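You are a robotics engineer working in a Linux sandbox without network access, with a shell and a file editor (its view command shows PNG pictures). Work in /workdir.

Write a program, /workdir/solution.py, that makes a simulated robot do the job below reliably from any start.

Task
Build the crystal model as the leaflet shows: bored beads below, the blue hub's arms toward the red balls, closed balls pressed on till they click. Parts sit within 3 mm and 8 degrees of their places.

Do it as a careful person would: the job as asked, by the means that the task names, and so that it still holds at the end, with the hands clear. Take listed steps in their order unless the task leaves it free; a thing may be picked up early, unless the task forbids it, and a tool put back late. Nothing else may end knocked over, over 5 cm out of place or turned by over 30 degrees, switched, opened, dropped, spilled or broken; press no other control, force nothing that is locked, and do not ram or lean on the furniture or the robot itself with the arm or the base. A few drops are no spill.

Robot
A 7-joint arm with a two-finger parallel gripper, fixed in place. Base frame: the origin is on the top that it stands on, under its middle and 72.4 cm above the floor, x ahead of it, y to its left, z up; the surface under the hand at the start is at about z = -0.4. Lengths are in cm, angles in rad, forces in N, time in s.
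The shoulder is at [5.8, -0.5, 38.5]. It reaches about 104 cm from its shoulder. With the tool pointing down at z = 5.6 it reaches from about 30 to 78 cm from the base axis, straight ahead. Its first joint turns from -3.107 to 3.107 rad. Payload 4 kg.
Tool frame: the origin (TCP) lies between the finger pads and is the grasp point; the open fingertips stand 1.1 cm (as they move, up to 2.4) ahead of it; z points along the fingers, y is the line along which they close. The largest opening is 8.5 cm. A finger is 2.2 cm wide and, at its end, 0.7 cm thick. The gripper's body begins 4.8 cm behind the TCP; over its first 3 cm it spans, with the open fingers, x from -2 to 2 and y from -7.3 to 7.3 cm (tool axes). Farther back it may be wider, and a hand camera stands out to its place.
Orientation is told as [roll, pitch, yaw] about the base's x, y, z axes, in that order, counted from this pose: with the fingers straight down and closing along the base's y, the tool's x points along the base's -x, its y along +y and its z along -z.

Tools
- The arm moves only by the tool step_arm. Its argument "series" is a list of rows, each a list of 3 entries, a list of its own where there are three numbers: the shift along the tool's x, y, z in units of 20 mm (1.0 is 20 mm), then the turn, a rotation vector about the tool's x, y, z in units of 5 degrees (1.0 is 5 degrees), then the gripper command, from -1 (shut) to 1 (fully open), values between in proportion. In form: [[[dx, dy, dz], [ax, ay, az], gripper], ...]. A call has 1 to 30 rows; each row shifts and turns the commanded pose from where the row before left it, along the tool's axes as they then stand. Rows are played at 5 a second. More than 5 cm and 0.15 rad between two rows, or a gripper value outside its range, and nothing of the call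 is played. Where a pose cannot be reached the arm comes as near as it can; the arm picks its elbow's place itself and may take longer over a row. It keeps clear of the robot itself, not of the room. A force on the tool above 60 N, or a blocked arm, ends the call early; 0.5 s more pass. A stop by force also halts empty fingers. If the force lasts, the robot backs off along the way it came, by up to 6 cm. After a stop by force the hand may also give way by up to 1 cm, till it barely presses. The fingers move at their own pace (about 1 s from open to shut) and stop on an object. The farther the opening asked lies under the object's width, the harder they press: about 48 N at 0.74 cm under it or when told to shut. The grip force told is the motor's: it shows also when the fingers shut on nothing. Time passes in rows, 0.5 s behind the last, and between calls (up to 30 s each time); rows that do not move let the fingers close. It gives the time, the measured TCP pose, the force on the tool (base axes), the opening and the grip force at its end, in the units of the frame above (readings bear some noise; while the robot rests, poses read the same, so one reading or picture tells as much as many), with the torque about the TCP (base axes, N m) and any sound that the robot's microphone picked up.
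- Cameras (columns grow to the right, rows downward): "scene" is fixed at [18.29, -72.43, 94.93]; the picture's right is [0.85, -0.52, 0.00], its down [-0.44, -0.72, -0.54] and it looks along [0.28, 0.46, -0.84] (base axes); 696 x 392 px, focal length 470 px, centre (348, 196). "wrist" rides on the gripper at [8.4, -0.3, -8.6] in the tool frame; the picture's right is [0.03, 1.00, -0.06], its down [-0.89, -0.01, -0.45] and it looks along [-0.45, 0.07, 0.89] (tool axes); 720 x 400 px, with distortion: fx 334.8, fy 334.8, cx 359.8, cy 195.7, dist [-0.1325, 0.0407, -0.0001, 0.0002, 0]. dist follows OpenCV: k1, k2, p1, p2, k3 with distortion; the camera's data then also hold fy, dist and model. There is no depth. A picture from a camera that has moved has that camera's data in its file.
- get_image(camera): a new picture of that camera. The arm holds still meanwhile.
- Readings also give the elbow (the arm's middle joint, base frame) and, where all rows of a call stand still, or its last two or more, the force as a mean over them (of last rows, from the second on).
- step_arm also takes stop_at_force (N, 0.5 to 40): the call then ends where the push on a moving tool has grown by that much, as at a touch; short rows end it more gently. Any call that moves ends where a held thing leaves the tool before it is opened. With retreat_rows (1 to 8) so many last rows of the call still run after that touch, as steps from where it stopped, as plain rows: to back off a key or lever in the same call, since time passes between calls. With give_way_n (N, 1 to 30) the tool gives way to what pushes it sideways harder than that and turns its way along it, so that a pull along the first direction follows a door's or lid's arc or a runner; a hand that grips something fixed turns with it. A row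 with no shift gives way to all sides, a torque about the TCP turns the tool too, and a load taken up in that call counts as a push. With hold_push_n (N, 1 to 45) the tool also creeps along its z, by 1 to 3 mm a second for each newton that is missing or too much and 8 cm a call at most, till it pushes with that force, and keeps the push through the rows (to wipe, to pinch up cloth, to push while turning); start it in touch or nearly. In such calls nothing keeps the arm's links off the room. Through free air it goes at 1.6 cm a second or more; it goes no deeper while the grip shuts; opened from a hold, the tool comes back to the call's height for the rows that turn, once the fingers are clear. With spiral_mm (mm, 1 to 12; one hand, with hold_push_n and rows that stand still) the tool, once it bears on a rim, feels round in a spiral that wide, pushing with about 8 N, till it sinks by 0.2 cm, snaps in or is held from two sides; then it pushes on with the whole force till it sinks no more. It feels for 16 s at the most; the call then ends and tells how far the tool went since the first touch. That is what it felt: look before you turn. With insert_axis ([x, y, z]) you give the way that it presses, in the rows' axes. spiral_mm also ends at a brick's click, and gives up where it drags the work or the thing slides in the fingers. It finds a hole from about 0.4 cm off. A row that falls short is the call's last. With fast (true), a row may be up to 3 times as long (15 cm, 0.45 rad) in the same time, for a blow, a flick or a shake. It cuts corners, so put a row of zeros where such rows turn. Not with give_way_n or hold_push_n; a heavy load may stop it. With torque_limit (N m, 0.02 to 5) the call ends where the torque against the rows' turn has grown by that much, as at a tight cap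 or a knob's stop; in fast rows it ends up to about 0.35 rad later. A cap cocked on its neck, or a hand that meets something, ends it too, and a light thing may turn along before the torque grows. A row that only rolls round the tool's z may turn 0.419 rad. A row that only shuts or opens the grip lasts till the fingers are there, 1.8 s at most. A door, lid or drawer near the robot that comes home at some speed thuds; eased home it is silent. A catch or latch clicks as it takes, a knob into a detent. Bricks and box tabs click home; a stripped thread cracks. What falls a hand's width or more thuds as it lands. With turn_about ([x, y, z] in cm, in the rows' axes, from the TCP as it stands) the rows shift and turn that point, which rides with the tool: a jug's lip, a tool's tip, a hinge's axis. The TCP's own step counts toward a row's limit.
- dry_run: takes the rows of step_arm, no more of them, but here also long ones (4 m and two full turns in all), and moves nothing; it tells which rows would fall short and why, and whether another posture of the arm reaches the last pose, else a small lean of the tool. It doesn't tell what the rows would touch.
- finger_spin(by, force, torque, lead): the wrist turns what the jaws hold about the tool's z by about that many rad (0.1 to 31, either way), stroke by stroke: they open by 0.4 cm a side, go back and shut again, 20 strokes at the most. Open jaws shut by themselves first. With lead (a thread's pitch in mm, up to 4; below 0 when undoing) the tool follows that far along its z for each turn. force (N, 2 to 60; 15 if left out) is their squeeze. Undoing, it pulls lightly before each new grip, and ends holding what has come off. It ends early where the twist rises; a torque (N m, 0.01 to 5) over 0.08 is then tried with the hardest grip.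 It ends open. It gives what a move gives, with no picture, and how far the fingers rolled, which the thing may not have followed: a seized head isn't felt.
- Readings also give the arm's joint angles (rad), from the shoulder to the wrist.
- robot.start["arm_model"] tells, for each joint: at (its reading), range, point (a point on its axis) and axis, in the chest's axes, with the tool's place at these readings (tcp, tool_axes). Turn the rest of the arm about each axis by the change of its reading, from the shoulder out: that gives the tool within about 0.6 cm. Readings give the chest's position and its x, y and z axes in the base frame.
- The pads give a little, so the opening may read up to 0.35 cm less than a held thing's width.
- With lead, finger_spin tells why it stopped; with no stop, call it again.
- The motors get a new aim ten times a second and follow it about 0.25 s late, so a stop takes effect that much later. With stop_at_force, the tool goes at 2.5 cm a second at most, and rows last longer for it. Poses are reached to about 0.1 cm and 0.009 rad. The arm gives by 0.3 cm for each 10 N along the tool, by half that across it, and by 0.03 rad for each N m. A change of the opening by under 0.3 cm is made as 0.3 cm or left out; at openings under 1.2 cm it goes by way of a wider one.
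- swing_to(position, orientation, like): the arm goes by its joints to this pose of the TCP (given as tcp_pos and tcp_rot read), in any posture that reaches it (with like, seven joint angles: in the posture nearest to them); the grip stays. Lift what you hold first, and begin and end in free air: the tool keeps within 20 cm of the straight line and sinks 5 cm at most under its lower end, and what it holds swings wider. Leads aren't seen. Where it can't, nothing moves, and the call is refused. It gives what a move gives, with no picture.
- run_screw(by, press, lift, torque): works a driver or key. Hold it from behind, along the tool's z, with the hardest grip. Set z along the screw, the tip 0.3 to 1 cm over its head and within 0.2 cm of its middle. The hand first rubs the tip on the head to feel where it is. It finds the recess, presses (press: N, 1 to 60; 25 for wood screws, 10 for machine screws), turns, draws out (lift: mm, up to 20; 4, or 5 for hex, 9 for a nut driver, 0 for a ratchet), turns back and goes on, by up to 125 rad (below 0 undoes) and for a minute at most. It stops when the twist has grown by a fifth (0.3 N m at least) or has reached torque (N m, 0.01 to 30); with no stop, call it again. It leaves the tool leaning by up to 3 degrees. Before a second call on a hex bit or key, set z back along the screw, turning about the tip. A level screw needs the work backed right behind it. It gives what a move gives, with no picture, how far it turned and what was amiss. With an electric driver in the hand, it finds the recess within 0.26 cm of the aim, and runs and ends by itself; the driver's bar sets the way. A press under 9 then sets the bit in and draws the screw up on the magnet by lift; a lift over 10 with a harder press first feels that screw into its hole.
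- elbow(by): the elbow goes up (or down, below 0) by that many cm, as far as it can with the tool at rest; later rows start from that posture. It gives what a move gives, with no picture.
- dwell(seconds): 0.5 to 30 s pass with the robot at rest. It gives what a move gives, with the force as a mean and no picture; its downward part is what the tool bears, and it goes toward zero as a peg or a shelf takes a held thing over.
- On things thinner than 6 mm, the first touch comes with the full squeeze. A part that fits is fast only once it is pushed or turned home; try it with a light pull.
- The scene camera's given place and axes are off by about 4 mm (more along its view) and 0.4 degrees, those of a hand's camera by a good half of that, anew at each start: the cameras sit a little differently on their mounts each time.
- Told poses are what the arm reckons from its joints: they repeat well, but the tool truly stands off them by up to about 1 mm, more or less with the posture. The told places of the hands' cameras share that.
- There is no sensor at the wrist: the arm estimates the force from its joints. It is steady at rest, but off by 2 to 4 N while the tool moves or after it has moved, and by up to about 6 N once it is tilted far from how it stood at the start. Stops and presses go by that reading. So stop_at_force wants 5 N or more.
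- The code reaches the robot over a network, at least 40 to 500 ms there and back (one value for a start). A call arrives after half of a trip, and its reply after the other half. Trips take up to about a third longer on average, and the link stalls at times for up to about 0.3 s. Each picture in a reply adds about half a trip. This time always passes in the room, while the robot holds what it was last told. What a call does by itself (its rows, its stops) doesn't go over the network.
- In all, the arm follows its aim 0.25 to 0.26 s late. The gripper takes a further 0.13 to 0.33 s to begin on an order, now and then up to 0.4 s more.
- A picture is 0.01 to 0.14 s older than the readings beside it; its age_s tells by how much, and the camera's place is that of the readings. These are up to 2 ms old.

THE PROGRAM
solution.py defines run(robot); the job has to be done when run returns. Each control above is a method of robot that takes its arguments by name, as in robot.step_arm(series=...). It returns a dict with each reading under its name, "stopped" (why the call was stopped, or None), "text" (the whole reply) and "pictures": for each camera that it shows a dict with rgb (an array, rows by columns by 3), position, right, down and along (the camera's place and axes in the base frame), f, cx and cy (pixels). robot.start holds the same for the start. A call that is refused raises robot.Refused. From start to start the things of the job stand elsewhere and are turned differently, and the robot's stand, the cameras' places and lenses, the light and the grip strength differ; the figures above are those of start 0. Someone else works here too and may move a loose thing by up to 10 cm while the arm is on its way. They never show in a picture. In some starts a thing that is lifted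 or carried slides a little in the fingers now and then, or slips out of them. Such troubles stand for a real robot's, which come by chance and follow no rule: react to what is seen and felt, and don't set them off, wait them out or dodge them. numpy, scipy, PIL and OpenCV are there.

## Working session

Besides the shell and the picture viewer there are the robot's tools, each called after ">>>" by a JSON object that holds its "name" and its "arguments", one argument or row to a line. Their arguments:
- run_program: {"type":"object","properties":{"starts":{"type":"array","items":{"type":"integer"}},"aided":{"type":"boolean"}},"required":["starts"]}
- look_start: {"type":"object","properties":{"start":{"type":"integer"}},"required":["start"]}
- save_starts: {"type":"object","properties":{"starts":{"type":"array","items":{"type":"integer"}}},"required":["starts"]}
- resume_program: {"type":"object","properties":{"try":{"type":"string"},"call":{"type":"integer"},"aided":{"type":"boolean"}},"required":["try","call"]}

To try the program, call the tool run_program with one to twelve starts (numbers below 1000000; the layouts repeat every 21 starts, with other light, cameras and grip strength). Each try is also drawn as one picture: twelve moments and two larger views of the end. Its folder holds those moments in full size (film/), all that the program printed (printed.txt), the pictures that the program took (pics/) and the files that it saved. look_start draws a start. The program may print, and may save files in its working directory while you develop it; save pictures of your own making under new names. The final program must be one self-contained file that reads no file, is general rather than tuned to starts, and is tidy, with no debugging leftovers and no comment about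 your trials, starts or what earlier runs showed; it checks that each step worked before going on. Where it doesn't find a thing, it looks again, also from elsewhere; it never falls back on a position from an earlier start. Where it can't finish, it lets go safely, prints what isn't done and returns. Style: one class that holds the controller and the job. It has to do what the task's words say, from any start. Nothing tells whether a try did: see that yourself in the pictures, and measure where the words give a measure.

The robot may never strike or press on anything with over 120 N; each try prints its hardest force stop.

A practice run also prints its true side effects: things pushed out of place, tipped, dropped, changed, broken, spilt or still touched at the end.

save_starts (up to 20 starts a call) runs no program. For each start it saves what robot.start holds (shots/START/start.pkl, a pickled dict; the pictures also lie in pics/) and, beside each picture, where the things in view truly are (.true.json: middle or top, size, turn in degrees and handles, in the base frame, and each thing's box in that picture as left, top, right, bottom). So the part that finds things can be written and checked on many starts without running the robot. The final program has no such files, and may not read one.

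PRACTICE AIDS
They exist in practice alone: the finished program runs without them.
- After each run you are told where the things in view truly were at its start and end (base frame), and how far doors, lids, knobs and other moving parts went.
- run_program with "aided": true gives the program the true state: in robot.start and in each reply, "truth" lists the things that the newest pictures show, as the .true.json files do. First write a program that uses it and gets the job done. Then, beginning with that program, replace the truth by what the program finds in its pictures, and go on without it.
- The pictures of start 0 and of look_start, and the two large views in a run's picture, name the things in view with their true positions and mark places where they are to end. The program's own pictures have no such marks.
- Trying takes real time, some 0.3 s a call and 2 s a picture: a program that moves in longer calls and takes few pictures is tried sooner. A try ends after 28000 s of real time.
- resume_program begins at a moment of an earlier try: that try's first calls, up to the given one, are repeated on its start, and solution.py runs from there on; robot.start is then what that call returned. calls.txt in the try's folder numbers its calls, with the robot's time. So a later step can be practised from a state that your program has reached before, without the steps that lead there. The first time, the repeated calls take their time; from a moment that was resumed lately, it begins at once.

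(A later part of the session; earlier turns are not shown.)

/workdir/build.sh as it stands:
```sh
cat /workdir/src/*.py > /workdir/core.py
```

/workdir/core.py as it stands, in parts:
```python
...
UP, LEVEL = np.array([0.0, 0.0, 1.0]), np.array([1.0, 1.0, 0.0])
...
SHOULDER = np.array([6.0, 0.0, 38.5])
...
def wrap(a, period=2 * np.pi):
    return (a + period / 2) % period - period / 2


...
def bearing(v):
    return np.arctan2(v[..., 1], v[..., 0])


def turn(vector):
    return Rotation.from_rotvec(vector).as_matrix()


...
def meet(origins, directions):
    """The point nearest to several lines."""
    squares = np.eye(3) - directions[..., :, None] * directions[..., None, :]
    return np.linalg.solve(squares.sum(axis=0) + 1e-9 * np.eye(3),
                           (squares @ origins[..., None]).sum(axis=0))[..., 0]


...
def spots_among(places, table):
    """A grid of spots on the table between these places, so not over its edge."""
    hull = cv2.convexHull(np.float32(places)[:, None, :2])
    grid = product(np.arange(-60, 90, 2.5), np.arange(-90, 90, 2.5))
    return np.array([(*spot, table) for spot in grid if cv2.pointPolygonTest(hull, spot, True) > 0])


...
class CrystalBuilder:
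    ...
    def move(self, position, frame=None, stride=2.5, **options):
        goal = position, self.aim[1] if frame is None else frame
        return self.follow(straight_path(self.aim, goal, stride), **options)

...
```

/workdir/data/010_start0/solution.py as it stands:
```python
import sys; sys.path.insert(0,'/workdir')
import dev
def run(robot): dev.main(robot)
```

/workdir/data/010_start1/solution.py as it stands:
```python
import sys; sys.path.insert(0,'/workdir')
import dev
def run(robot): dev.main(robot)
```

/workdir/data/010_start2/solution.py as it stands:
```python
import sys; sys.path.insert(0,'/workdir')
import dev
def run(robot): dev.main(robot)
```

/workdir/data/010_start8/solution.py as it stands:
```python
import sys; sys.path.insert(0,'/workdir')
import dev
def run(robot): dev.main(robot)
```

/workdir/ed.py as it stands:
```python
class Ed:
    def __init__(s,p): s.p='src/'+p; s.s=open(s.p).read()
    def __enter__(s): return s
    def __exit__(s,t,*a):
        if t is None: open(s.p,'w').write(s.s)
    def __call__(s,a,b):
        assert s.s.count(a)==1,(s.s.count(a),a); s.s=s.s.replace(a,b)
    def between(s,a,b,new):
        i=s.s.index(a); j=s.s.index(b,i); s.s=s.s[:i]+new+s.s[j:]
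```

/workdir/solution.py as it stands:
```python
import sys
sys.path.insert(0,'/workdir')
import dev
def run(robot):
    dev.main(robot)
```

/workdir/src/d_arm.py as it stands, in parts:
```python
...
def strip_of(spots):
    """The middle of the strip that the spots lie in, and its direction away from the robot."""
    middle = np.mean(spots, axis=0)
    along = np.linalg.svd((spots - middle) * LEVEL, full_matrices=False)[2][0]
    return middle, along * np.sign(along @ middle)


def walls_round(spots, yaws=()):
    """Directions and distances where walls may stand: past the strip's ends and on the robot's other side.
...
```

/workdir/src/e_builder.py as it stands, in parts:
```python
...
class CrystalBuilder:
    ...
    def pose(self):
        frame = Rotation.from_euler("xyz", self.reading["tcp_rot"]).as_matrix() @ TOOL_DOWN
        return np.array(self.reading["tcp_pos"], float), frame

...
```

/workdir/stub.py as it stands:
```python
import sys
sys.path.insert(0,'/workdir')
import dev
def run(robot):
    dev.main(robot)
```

```bash
cd /workdir && cat > e1.py <<'E'
from ed import Ed
with Ed('e_builder.py') as r:
    r('''        self.spots = spots_among([*places, SHOULDER], self.table)
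        self.walls = walls_round(places, [pose[3] for pose in self.boards + list(self.leaflet or [])[:1]])
''','''        self.spots, self.walls = spots_among([*places, SHOULDER], self.table), walls_round(places, self.boards)
''')
    r('len(positions) // 12 + 1','len(positions) // 10 + 1')
with Ed('d_arm.py') as r:
    r('''def walls_round(spots, yaws=()):
    """Directions and distances where walls may stand: past the strip's ends and on the robot's other side.

    The yaws are those of things that lie along the table.
    """
    middle, along = strip_of(spots)
    along = turn(np.mean([0] + [wrap(yaw - bearing(along), np.pi) for yaw in 2 * list(yaws)]) * UP) @ along
''','''def walls_round(spots, boards=()):
    """Directions and distances where walls may stand: past the strip's ends and on the robot's other side."""
    middle, along = strip_of(spots)
    if boards:
        along = turn(np.mean([wrap(board[3] - bearing(along), np.pi) for board in boards]) * UP) @ along
''')
E
PYTHONPATH=. python3 e1.py && sh build.sh
for r in runs/02[67]_* runs/030_*; do awk -v r=$r '/LOAD/ && /blue|hub/ {print r, $0}' $r/log.txt | sed 's/  */ /g' | grep -v 'lean [0-9] \|lean 1[0-9] ' | cut -c1-150; done | head -30; for r in runs/02[67]_* runs/030_*; do grep -H LOAD $r/log.txt | tr '[]' '  ' | awk '($3>1||$3<-1||$5>2.6||$5<0.3)' | sed 's/  */ /g' | cut -c1-150; done
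```

```text
runs/026_start220 LOAD [-1.48 0. 3.48] lean 32 TRUE blue hub err [-2.22 1.59 5.35] yaw 77.0 tilt 0
runs/026_start220 LOAD [-1.48 0. 3.48] lean 32 TRUE blue hub err [ 0.03 -0.02 0.09] yaw 137.0 tilt 0
runs/026_start303 LOAD [-1.1 0. 3.67] lean 24 TRUE blue hub err [-1.06 1.77 5.72] yaw 11.0 tilt 0
runs/026_start303 LOAD [-1.1 0. 3.67] lean 24 TRUE blue hub err [-0.07 0.17 0.17] yaw 11.0 tilt 0
runs/027_start308 LOAD [ 0.58 -0.01 0.56] lean 48 TRUE blue hub err [-0.12 -0.44 3.53] yaw 32.0 tilt 12
runs/027_start308 LOAD [ 1.44 -0. 3.54] lean 27 TRUE blue hub err [-1.38 -1.68 5.53] yaw -13.0 tilt 61
runs/027_start308 LOAD [ 1.44 -0. 3.54] lean 32 TRUE blue hub err [ 0.08 -0.1 0.06] yaw -54.0 tilt 2
runs/027_start309 LOAD [-1.8 -0. 3.26] lean 40 TRUE blue hub err [-3.05 0.87 4.77] yaw 6.0 tilt 0
runs/027_start309 LOAD [-6.21 -0.02 8.52] lean 40 TRUE blue hub err [ 0.21 0.02 -6.71] yaw -54.0 tilt 0
runs/027_start314 LOAD [1.43 0. 3.47] lean 29 TRUE blue hub err [-2.38 0.89 5.35] yaw -135.0 tilt 61
runs/027_start314 LOAD [1.43 0. 3.47] lean 32 TRUE blue hub err [0.02 0.06 0.07] yaw 166.0 tilt 0
runs/027_start315 LOAD [-1.45 0. 3.45] lean 32 TRUE blue hub err [-2.68 0.96 5.2 ] yaw 5.0 tilt 0
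runs/027_start315 LOAD [-2.71 0. 5.49] lean 32 TRUE blue hub err [-0.06 0.22 -2.31] yaw -35.0 tilt 0
runs/030_start404 LOAD [-1.12 -0. 3.67] lean 24 TRUE blue hub err [-1.98 -0.08 5.67] yaw -25.0 tilt 0
runs/030_start404 LOAD [-1.12 -0. 3.67] lean 24 TRUE blue hub err [ 0.04 -0. -0.03] yaw -85.0 tilt 0
runs/030_start409 LOAD [-1.48 -0. 3.47] lean 32 TRUE blue hub err [-2.18 1.46 5.13] yaw 77.0 tilt 0
runs/030_start409 LOAD [-1.48 -0. 3.47] lean 32 TRUE blue hub err [-0. 0.02 -0.05] yaw 97.0 tilt 0
runs/026_start220/log.txt: LOAD -1.48 0. 3.48 lean 32 TRUE blue hub err -2.22 1.59 5.35 yaw 77.0 tilt 0
runs/026_start220/log.txt: LOAD -1.48 0. 3.48 lean 32 TRUE blue hub err 0.03 -0.02 0.09 yaw 137.0 tilt 0
runs/026_start220/log.txt: LOAD 0.04 0. 3.96 lean 0 TRUE blue hub err -0.03 -0.06 5.9 yaw 137.0 tilt 0
runs/026_start220/log.txt: LOAD 0.04 0. 3.96 lean 0 TRUE blue hub err -0.09 -0.05 -0.01 yaw 159.0 tilt 0
runs/026_start220/log.txt: LOAD 0.04 0. 3.96 lean 0 TRUE blue hub err -0.01 0.02 -0.05 yaw 158.0 tilt 0
runs/026_start300/log.txt: LOAD -0.43 -0. 3.96 lean 8 TRUE blue hub err -0.68 -0.25 5.95 yaw -140.0 tilt 0
runs/026_start300/log.txt: LOAD -0.43 0. 3.96 lean 8 TRUE blue hub err 0.03 -0.07 0.09 yaw -173.0 tilt 0
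runs/026_start300/log.txt: LOAD -0.43 0. 3.96 lean 8 TRUE blue hub err 0.06 -0.08 0.11 yaw -173.0 tilt 0
runs/026_start301/log.txt: LOAD 0.02 -0. 3.93 lean 0 TRUE blue hub err -0.17 0.08 5.93 yaw -47.0 tilt 0
runs/026_start301/log.txt: LOAD 0.02 -0. 3.93 lean 0 TRUE blue hub err -0.03 0.06 -0.09 yaw -71.0 tilt 0
runs/026_start301/log.txt: LOAD 0.02 0. 3.93 lean 0 TRUE blue hub err -0.05 0.11 -0.11 yaw -71.0 tilt 0
runs/026_start302/log.txt: LOAD -0.01 0. 3.91 lean 0 TRUE blue hub err -0.12 -0.13 6.05 yaw 165.0 tilt 0
runs/026_start302/log.txt: LOAD -0.01 0. 3.48 lean 0 TRUE blue hub err -0.15 -0.01 -0.04 yaw 143.0 tilt 0
runs/026_start302/log.txt: LOAD -0.01 0. 3.48 lean 0 TRUE blue hub err -0.03 -0.04 -0.11 yaw 142.0 tilt 0
runs/026_start303/log.txt: LOAD -1.1 0. 3.67 lean 24 TRUE blue hub err -1.06 1.77 5.72 yaw 11.0 tilt 0
runs/026_start303/log.txt: LOAD -1.1 0. 3.67 lean 24 TRUE blue hub err -0.07 0.17 0.17 yaw 11.0 tilt 0
runs/026_start303/log.txt: LOAD 0.01 -0. 3.92 lean 0 TRUE blue hub err -0.07 0.1 6.15 yaw 11.0 tilt 0
runs/026_start303/log.txt: LOAD 0.01 0. 3.92 lean 0 TRUE blue hub err -0.04 0.08 0.09 yaw 66.0 tilt 0
runs/026_start303/log.txt: LOAD 0.01 0. 3.92 lean 0 TRUE blue hub err -0.08 0.05 0.09 yaw 65.0 tilt 0
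runs/026_start305/log.txt: LOAD 0.05 -0. 3.86 lean 0 TRUE blue hub err -0.01 -0.16 6.1 yaw 134.0 tilt 0
runs/026_start305/log.txt: LOAD 0.05 0. 3.86 lean 0 TRUE blue hub err -0.02 -0.04 0.09 yaw 103.0 tilt 1
runs/026_start305/log.txt: LOAD 0.05 0. 3.86 lean 0 TRUE blue hub err 0.06 -0.1 0.03 yaw 103.0 tilt 0
runs/026_start306/log.txt: LOAD 0.01 0. 3.94 lean 0 TRUE blue hub err -0.05 0.06 5.88 yaw -48.0 tilt 0
runs/026_start306/log.txt: LOAD 0.01 0. 3.94 lean 0 TRUE blue hub err 0.02 0.04 -0.04 yaw -49.0 tilt 0
runs/026_start306/log.txt: LOAD 0.01 0. 3.94 lean 0 TRUE blue hub err 0.08 0.03 0.06 yaw -48.0 tilt 0
runs/026_start307/log.txt: LOAD -0.31 0. 3.89 lean 8 TRUE blue hub err -0.66 0.04 5.77 yaw 62.0 tilt 0
runs/026_start307/log.txt: LOAD -0.31 0. 3.89 lean 8 TRUE blue hub err 0.04 -0.03 -0.03 yaw 38.0 tilt 0
runs/026_start307/log.txt: LOAD -0.31 0. 3.89 lean 8 TRUE blue hub err -0.01 -0.06 -0.01 yaw 37.0 tilt 0
runs/027_start308/log.txt: LOAD -2. -0. 2.92 lean 14 TRUE blue hub err 0.43 1.13 5.91 yaw -9.0 tilt 61
runs/027_start308/log.txt: LOAD 1.44 -0. 3.54 lean 27 TRUE blue hub err -1.38 -1.68 5.53 yaw -13.0 tilt 61
runs/027_start308/log.txt: LOAD 1.44 -0. 3.54 lean 32 TRUE blue hub err 0.08 -0.1 0.06 yaw -54.0 tilt 2
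runs/027_start308/log.txt: LOAD 0.02 0. 3.9 lean 0 TRUE blue hub err 0.02 -0.09 6.07 yaw -54.0 tilt 0
runs/027_start308/log.txt: LOAD 0.02 0. 3.4 lean 0 TRUE blue hub err 0.06 -0.04 0.05 yaw -49.0 tilt 0
runs/027_start308/log.txt: LOAD 0.02 0. 3.4 lean 0 TRUE blue hub err -0.03 -0.03 0.11 yaw -49.0 tilt 0
runs/027_start309/log.txt: LOAD -1.8 -0. 3.26 lean 40 TRUE blue hub err -3.05 0.87 4.77 yaw 6.0 tilt 0
runs/027_start309/log.txt: LOAD -6.21 -0.02 8.52 lean 40 TRUE blue hub err 0.21 0.02 -6.71 yaw -54.0 tilt 0
runs/027_start309/log.txt: LOAD -0.06 0. 3.86 lean 0 TRUE blue hub err -0.02 -0.02 6.01 yaw -53.0 tilt 0
runs/027_start309/log.txt: LOAD -0.06 0. 3.86 lean 0 TRUE blue hub err -0.01 -0.03 -0.05 yaw -72.0 tilt 0
runs/027_start309/log.txt: LOAD -0.06 0. 3.86 lean 0 TRUE blue hub err 0.04 -0.07 0.01 yaw -73.0 tilt 0
runs/027_start310/log.txt: LOAD 0.04 0. 3.9 lean 0 TRUE blue hub err 0.06 0.1 6.16 yaw 34.0 tilt 0
runs/027_start310/log.txt: LOAD 0.04 0. 3.9 lean 0 TRUE blue hub err 0.05 0.03 0.19 yaw -6.0 tilt 0
runs/027_start310/log.txt: LOAD 0.04 0. 3.9 lean 0 TRUE blue hub err 0.04 0.06 0.07 yaw -6.0 tilt 0
runs/027_start311/log.txt: LOAD -0.03 -0. 3.9 lean 0 TRUE blue hub err 0.06 -0.02 5.86 yaw 80.0 tilt 0
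runs/027_start311/log.txt: LOAD -0.03 0. 3.9 lean 0 TRUE blue hub err -0.02 0.03 -0.09 yaw 91.0 tilt 0
runs/027_start311/log.txt: LOAD -0.03 0. 3.9 lean 0 TRUE blue hub err 0.05 -0.05 -0.13 yaw 91.0 tilt 0
runs/027_start313/log.txt: LOAD 0.04 -0. 3.94 lean 0 TRUE blue hub err 0.07 -0.1 5.94 yaw 146.0 tilt 0
runs/027_start313/log.txt: LOAD 0.04 0. 3.94 lean 1 TRUE blue hub err -0.01 -0.14 0.02 yaw 111.0 tilt 0
runs/027_start313/log.txt: LOAD 0.04 0. 3.94 lean 0 TRUE blue hub err 0.01 -0.09 0.03 yaw 110.0 tilt 0
runs/027_start314/log.txt: LOAD -0.71 0. 3.75 lean 16 TRUE blue hub err -1.42 -0.06 5.89 yaw -156.0 tilt 0
runs/027_start314/log.txt: LOAD 1.43 0. 3.47 lean 29 TRUE blue hub err -2.38 0.89 5.35 yaw -135.0 tilt 61
runs/027_start314/log.txt: LOAD 1.43 0. 3.47 lean 32 TRUE blue hub err 0.02 0.06 0.07 yaw 166.0 tilt 0
runs/027_start314/log.txt: LOAD -0.02 0. 3.87 lean 0 TRUE blue hub err -0.1 0.05 6.12 yaw 166.0 tilt 0
runs/027_start314/log.txt: LOAD -0.02 0. 3.87 lean 0 TRUE blue hub err -0.09 0.02 -0.02 yaw -173.0 tilt 0
runs/027_start314/log.txt: LOAD -0.02 0. 3.87 lean 0 TRUE blue hub err -0.07 0.01 -0.1 yaw -173.0 tilt 0
runs/027_start315/log.txt: LOAD -1.45 0. 3.45 lean 32 TRUE blue hub err -2.68 0.96 5.2 yaw 5.0 tilt 0
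runs/027_start315/log.txt: LOAD -2.71 0. 5.49 lean 32 TRUE blue hub err -0.06 0.22 -2.31 yaw -35.0 tilt 0
runs/027_start315/log.txt: LOAD 0.01 -0. 3.93 lean 0 TRUE blue hub err 0.02 0.05 6.04 yaw -35.0 tilt 0
runs/027_start315/log.txt: LOAD 0.01 0. 3.93 lean 0 TRUE blue hub err -0.05 0.16 0.05 yaw -8.0 tilt 0
runs/027_start315/log.txt: LOAD 0.01 0. 3.93 lean 0 TRUE blue hub err 0.01 0.04 0.14 yaw -7.0 tilt 0
runs/027_start316/log.txt: LOAD -0.01 0. 3.91 lean 0 TRUE blue hub err 0.11 -0.01 5.89 yaw -98.0 tilt 0
runs/027_start316/log.txt: LOAD -0.01 0. 3.91 lean 0 TRUE blue hub err 0.07 0.04 -0.18 yaw -96.0 tilt 0
runs/027_start316/log.txt: LOAD -0.01 0. 3.91 lean 0 TRUE blue hub err 0.08 -0.01 -0.15 yaw -95.0 tilt 0
runs/027_start317/log.txt: LOAD -0.02 0. 3.95 lean 0 TRUE blue hub err -0.03 0.09 6.05 yaw 87.0 tilt 0
runs/027_start317/log.txt: LOAD -0.02 0. 3.95 lean 0 TRUE blue hub err 0.08 0.02 0.1 yaw 69.0 tilt 0
runs/027_start317/log.txt: LOAD -0.02 0. 3.95 lean 0 TRUE blue hub err 0.04 0.01 0.05 yaw 67.0 tilt 0
runs/027_start319/log.txt: LOAD -0.03 0. 3.92 lean 0 TRUE blue hub err -0.04 -0.1 5.98 yaw -158.0 tilt 0
runs/027_start319/log.txt: LOAD -0.03 0. 3.92 lean 0 TRUE blue hub err -0.01 0.01 0.05 yaw -154.0 tilt 0
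runs/027_start319/log.txt: LOAD -0.03 0. 3.92 lean 0 TRUE blue hub err 0.01 -0.04 0. yaw -154.0 tilt 0
runs/030_start400/log.txt: LOAD -0.03 -0. 3.92 lean 0 TRUE blue hub err -0.15 0.02 5.97 yaw -98.0 tilt 0
runs/030_start400/log.txt: LOAD -0.03 0. 3.92 lean 0 TRUE blue hub err -0.04 0.01 -0.02 yaw -96.0 tilt 0
runs/030_start400/log.txt: LOAD -0.03 0. 3.92 lean 0 TRUE blue hub err -0.1 0.01 0.01 yaw -96.0 tilt 0
runs/030_start401/log.txt: LOAD -0.04 -0. 3.84 lean 0 TRUE blue hub err -0.01 0.05 6.13 yaw 87.0 tilt 0
runs/030_start401/log.txt: LOAD -0.04 -0. 3.84 lean 0 TRUE blue hub err 0.02 -0.02 0.04 yaw 69.0 tilt 0
runs/030_start401/log.txt: LOAD -0.04 -0. 3.84 lean 0 TRUE blue hub err -0.01 0.04 0. yaw 69.0 tilt 0
runs/030_start403/log.txt: LOAD -0.03 0. 3.92 lean 0 TRUE blue hub err -0.11 -0.02 6.11 yaw -158.0 tilt 0
runs/030_start403/log.txt: LOAD -0.03 0. 3.92 lean 0 TRUE blue hub err -0.05 -0.03 0.07 yaw -154.0 tilt 0
runs/030_start403/log.txt: LOAD -0.03 0. 3.92 lean 0 TRUE blue hub err -0.06 0. 0.03 yaw -154.0 tilt 0
runs/030_start404/log.txt: LOAD -1.12 -0. 3.67 lean 24 TRUE blue hub err -1.98 -0.08 5.67 yaw -25.0 tilt 0
runs/030_start404/log.txt: LOAD -1.12 -0. 3.67 lean 24 TRUE blue hub err 0.04 -0. -0.03 yaw -85.0 tilt 0
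runs/030_start404/log.txt: LOAD 0.01 0. 3.93 lean 0 TRUE blue hub err -0.07 -0.05 5.85 yaw -85.0 tilt 0
runs/030_start404/log.txt: LOAD 0.01 0. 3.93 lean 0 TRUE blue hub err 0.01 -0.14 0.08 yaw -98.0 tilt 0
runs/030_start404/log.txt: LOAD 0.01 0. 3.93 lean 1 TRUE blue hub err 0.08 -0.07 -0.03 yaw -97.0 tilt 0
runs/030_start405/log.txt: LOAD -0.38 0. 3.88 lean 8 TRUE blue hub err -0.69 -0.31 5.88 yaw -140.0 tilt 0
runs/030_start405/log.txt: LOAD -0.38 0. 3.88 lean 8 TRUE blue hub err -0.11 0.03 -0.15 yaw -173.0 tilt 1
runs/030_start405/log.txt: LOAD -0.38 0. 3.88 lean 8 TRUE blue hub err -0.04 0.07 -0.11 yaw -173.0 tilt 1
runs/030_start406/log.txt: LOAD 0.09 0. 3.81 lean 0 TRUE blue hub err 0.1 0.04 5.93 yaw -47.0 tilt 0
runs/030_start406/log.txt: LOAD 0.09 0. 3.81 lean 0 TRUE blue hub err 0.14 -0.01 -0.1 yaw -71.0 tilt 0
runs/030_start406/log.txt: LOAD 0.09 0. 3.81 lean 0 TRUE blue hub err 0.08 -0.04 -0.15 yaw -71.0 tilt 0
runs/030_start407/log.txt: LOAD 0.03 -0. 3.9 lean 0 
runs/030_start407/log.txt: LOAD 0.03 0. 3.9 lean 0 
runs/030_start407/log.txt: LOAD 0.03 0. 3.9 lean 0 TRUE blue hub err 0.1 -0.03 -0.08 yaw 143.0 tilt 0
runs/030_start409/log.txt: LOAD -1.48 -0. 3.47 lean 32 TRUE blue hub err -2.18 1.46 5.13 yaw 77.0 tilt 0
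runs/030_start409/log.txt: LOAD -1.48 -0. 3.47 lean 32 TRUE blue hub err -0. 0.02 -0.05 yaw 97.0 tilt 0
runs/030_start409/log.txt: LOAD -0.02 -0. 3.87 lean 0 TRUE blue hub err -0.07 0.02 6.14 yaw 97.0 tilt 0
runs/030_start409/log.txt: LOAD -0.02 -0. 3.87 lean 0 TRUE blue hub err 0.07 0.06 0.02 yaw 69.0 tilt 0
runs/030_start409/log.txt: LOAD -0.02 -0. 3.87 lean 0 TRUE blue hub err -0. 0.06 0.03 yaw 69.0 tilt 0
runs/030_start410/log.txt: LOAD 0.06 0. 3.85 lean 0 TRUE blue hub err -0.06 -0.08 6.11 yaw 134.0 tilt 0
runs/030_start410/log.txt: LOAD 0.06 0. 3.85 lean 0 TRUE blue hub err -0.01 -0.07 0.05 yaw 103.0 tilt 1
runs/030_start410/log.txt: LOAD 0.06 0. 3.85 lean 0 TRUE blue hub err -0.1 -0.02 0.11 yaw 102.0 tilt 0
runs/030_start412/log.txt: LOAD -0.39 0. 3.92 lean 8 TRUE blue hub err -0.68 0.04 5.84 yaw 62.0 tilt 0
runs/030_start412/log.txt: LOAD -0.39 0. 3.92 lean 8 TRUE blue hub err 0.1 -0.01 0.03 yaw 38.0 tilt 0
runs/030_start412/log.txt: LOAD -0.39 0. 3.92 lean 8 TRUE blue hub err -0.02 0.03 -0.02 yaw 39.0 tilt 0
```

```bash
cd /workdir && cat > e1.py <<'E'
from ed import Ed
with Ed('e_builder.py') as r:
    r('''        if held.colour == "blue":
            sleeve = frame @ held.frame[:, 2]
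            slide = (meet(np.array([expected, seen.centre]), np.array([sleeve, seen.ray])) - expected) @ sleeve
            held.centre = held.centre + (abs(slide) > 0.4) * slide * held.frame[:, 2]
        else:
            held.centre = (seen.centre - position) @ frame
''','''        if held.colour != "blue":
            held.centre = (seen.centre - position) @ frame
            return
        # The hub slides along its sleeve, which shows only from the side.
        sleeve, shift = np.cross([frame @ held.frame[:, 2], seen.centre - expected], seen.ray)
        if norm(sleeve) > 0.35 and abs(shift @ sleeve) > 0.4 * sleeve @ sleeve:
            held.centre = held.centre + held.frame[:, 2] * (shift @ sleeve) / (sleeve @ sleeve)
''')
    r('''        self.move(low)
        self.move(position - 0.3 * UP''','''        self.move(low, stop_at_force=9)
        self.move(position - 0.3 * UP''')
E
PYTHONPATH=. python3 e1.py && sh build.sh && cp core.py solution.py
```

```text
(no output)
```

>>> {"name": "run_program", "arguments": {
  "starts": [500,501]
}}

```text
start 500: the program ran to its end; ended at 765 s after 640 calls; force stops 0; side effects: none; picture: runs/032_start500/film.png
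truly, at the start (base frame, cm): crystal model base middle [27.9, 34.9, 6.7], turned 91.0 degrees; green bead middle [41.0, 27.2, 1.1], turned 81.0 degrees; green bead middle [40.8, 6.9, 1.1], turned 134.0 degrees; green bead middle [38.3, -3.4, 1.1], turned 60.0 degrees; green bead middle [27.9, 5.7, 2.3], turned 10.0 degrees; red bead middle [15.7, 17.7, 0.8], turned 95.0 degrees; blue hub middle [45.0, 54.3, 3.1], turned 80.0 degrees; green ball middle [28.4, 48.9, 2.3], turned -113.0 degrees; green ball middle [39.5, 17.4, 1.1], turned 147.0 degrees; green ball middle [33.5, 78.3, 1.1], turned 29.0 degrees; green ball middle [44.4, 45.1, 1.1], turned 144.0 degrees; red ball middle [20.1, 51.3, 2.1], turned 57.0 degrees; red ball middle [39.3, 11.2, 0.9], turned -171.0 degrees; red ball middle [41.1, 34.4, 0.9], turned -122.0 degrees; red ball middle [20.8, 18.7, 2.1], turned -76.0 degrees; red ball middle [38.9, 65.5, 0.9], turned -67.0 degrees
truly, at the end (base frame, cm): crystal model base middle [27.9, 34.9, 6.7], turned 91.0 degrees; green bead middle [32.7, 40.0, 3.9], turned 99.0 degrees; green bead middle [23.0, 29.9, 3.9], turned 178.0 degrees; green bead middle [33.0, 30.0, 3.9], turned 139.0 degrees; green bead middle [22.8, 39.9, 3.9], turned 54.0 degrees; red bead middle [27.9, 35.0, 3.9], turned 85.0 degrees; blue hub middle [27.9, 34.9, 8.8], turned 92.0 degrees; green ball middle [32.8, 40.0, 13.9], turned -122.0 degrees; green ball middle [22.8, 39.9, 13.9], turned -176.0 degrees; green ball middle [32.9, 30.0, 13.9], turned 124.0 degrees; green ball middle [22.9, 29.9, 13.9], turned 170.0 degrees; red ball middle [27.8, 39.9, 9.0], turned 53.0 degrees; red ball middle [27.9, 34.9, 14.0], turned 55.0 degrees; red ball middle [32.9, 35.0, 9.0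], turned -135.0 degrees; red ball middle [22.9, 34.9, 9.0], turned -60.0 degrees; red ball middle [27.9, 29.9, 9.0], turned -176.0 degrees
The model is built.

start 501: the program ran to its end; ended at 799 s after 596 calls; force stops 0; side effects: none; picture: runs/032_start501/film.png
truly, at the start (base frame, cm): crystal model base middle [38.5, -5.0, 7.0], turned -47.0 degrees; green bead middle [43.0, 17.5, 2.5], turned -179.0 degrees; green bead middle [20.5, -28.3, 1.3], turned 90.0 degrees; green bead middle [9.2, -34.2, 2.5], turned 63.0 degrees; green bead middle [28.6, 13.4, 1.3], turned 171.0 degrees; red bead middle [24.5, 3.0, 1.1], turned 38.0 degrees; blue hub middle [42.4, 30.4, 4.6], turned 69.0 degrees; green ball middle [55.0, 27.7, 2.6], turned -155.0 degrees; green ball middle [6.1, -14.9, 1.4], turned 117.0 degrees; green ball middle [63.9, 23.4, 1.4], turned 135.0 degrees; green ball middle [12.9, -28.5, 2.6], turned -83.0 degrees; red ball middle [17.5, -5.1, 1.2], turned 31.0 degrees; red ball middle [34.2, -18.6, 1.2], turned -164.0 degrees; red ball middle [60.4, 34.1, 1.2], turned 128.0 degrees; red ball middle [15.4, -18.7, 2.4], turned 143.0 degrees; red ball middle [57.0, 12.4, 1.2], turned -61.0 degrees
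truly, at the end (base frame, cm): crystal model base middle [38.5, -5.0, 7.0], turned -47.0 degrees; green bead middle [31.4, -4.7, 4.2], turned 143.0 degrees; green bead middle [38.3, -12.0, 4.2], turned 111.0 degrees; green bead middle [45.5, -5.3, 4.2], turned 146.0 degrees; green bead middle [38.7, 2.1, 4.2], turned 166.0 degrees; red bead middle [38.5, -4.9, 4.2], turned 20.0 degrees; blue hub middle [38.5, -5.0, 9.1], turned 44.0 degrees; green ball middle [31.4, -4.7, 14.2], turned 162.0 degrees; green ball middle [45.6, -5.2, 14.2], turned 132.0 degrees; green ball middle [38.2, -12.0, 14.2], turned 90.0 degrees; green ball middle [38.7, 2.1, 14.2], turned -5.0 degrees; red ball middle [41.9, -8.6, 9.2], turned 34.0 degrees; red ball middle [42.2, -1.6, 9.2], turned -97.0 degrees; red ball middle [34.8, -8.4, 9.2], turned -1.0 degrees; red ball middle [38.5, -5.0, 14.2], turned -154.0 degrees; red ball middle [35.1, -1.3, 9.2], turned -92.0 degrees
The model is built.
```

```bash
cd /workdir && cp stub.py solution.py; for f in $(grep -l "slipped" runs/*/log.txt); do echo "$f $(grep -cE 'STOP.*(left|no longer|slip)' $f) $(grep -E 'END' $f)"; done | sed 's/runs.//; s/.log.txt//' | tr '\n' ';'
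```

```text
023_start110 1  END built 15 cpu 42;023_start112 0  END built 15 cpu 36;024_start220 1  END built 10 cpu 427;026_start300 1  END built 15 cpu 50;027_start312 1  END built 4 cpu 150;027_start314 1  END built 15 cpu 41;027_start318 1  END built 3 cpu 42;030_start400 1  END built 14 cpu 73;030_start407 1  END built 15 cpu 44;030_start408 1  END built 4 cpu 33;
```

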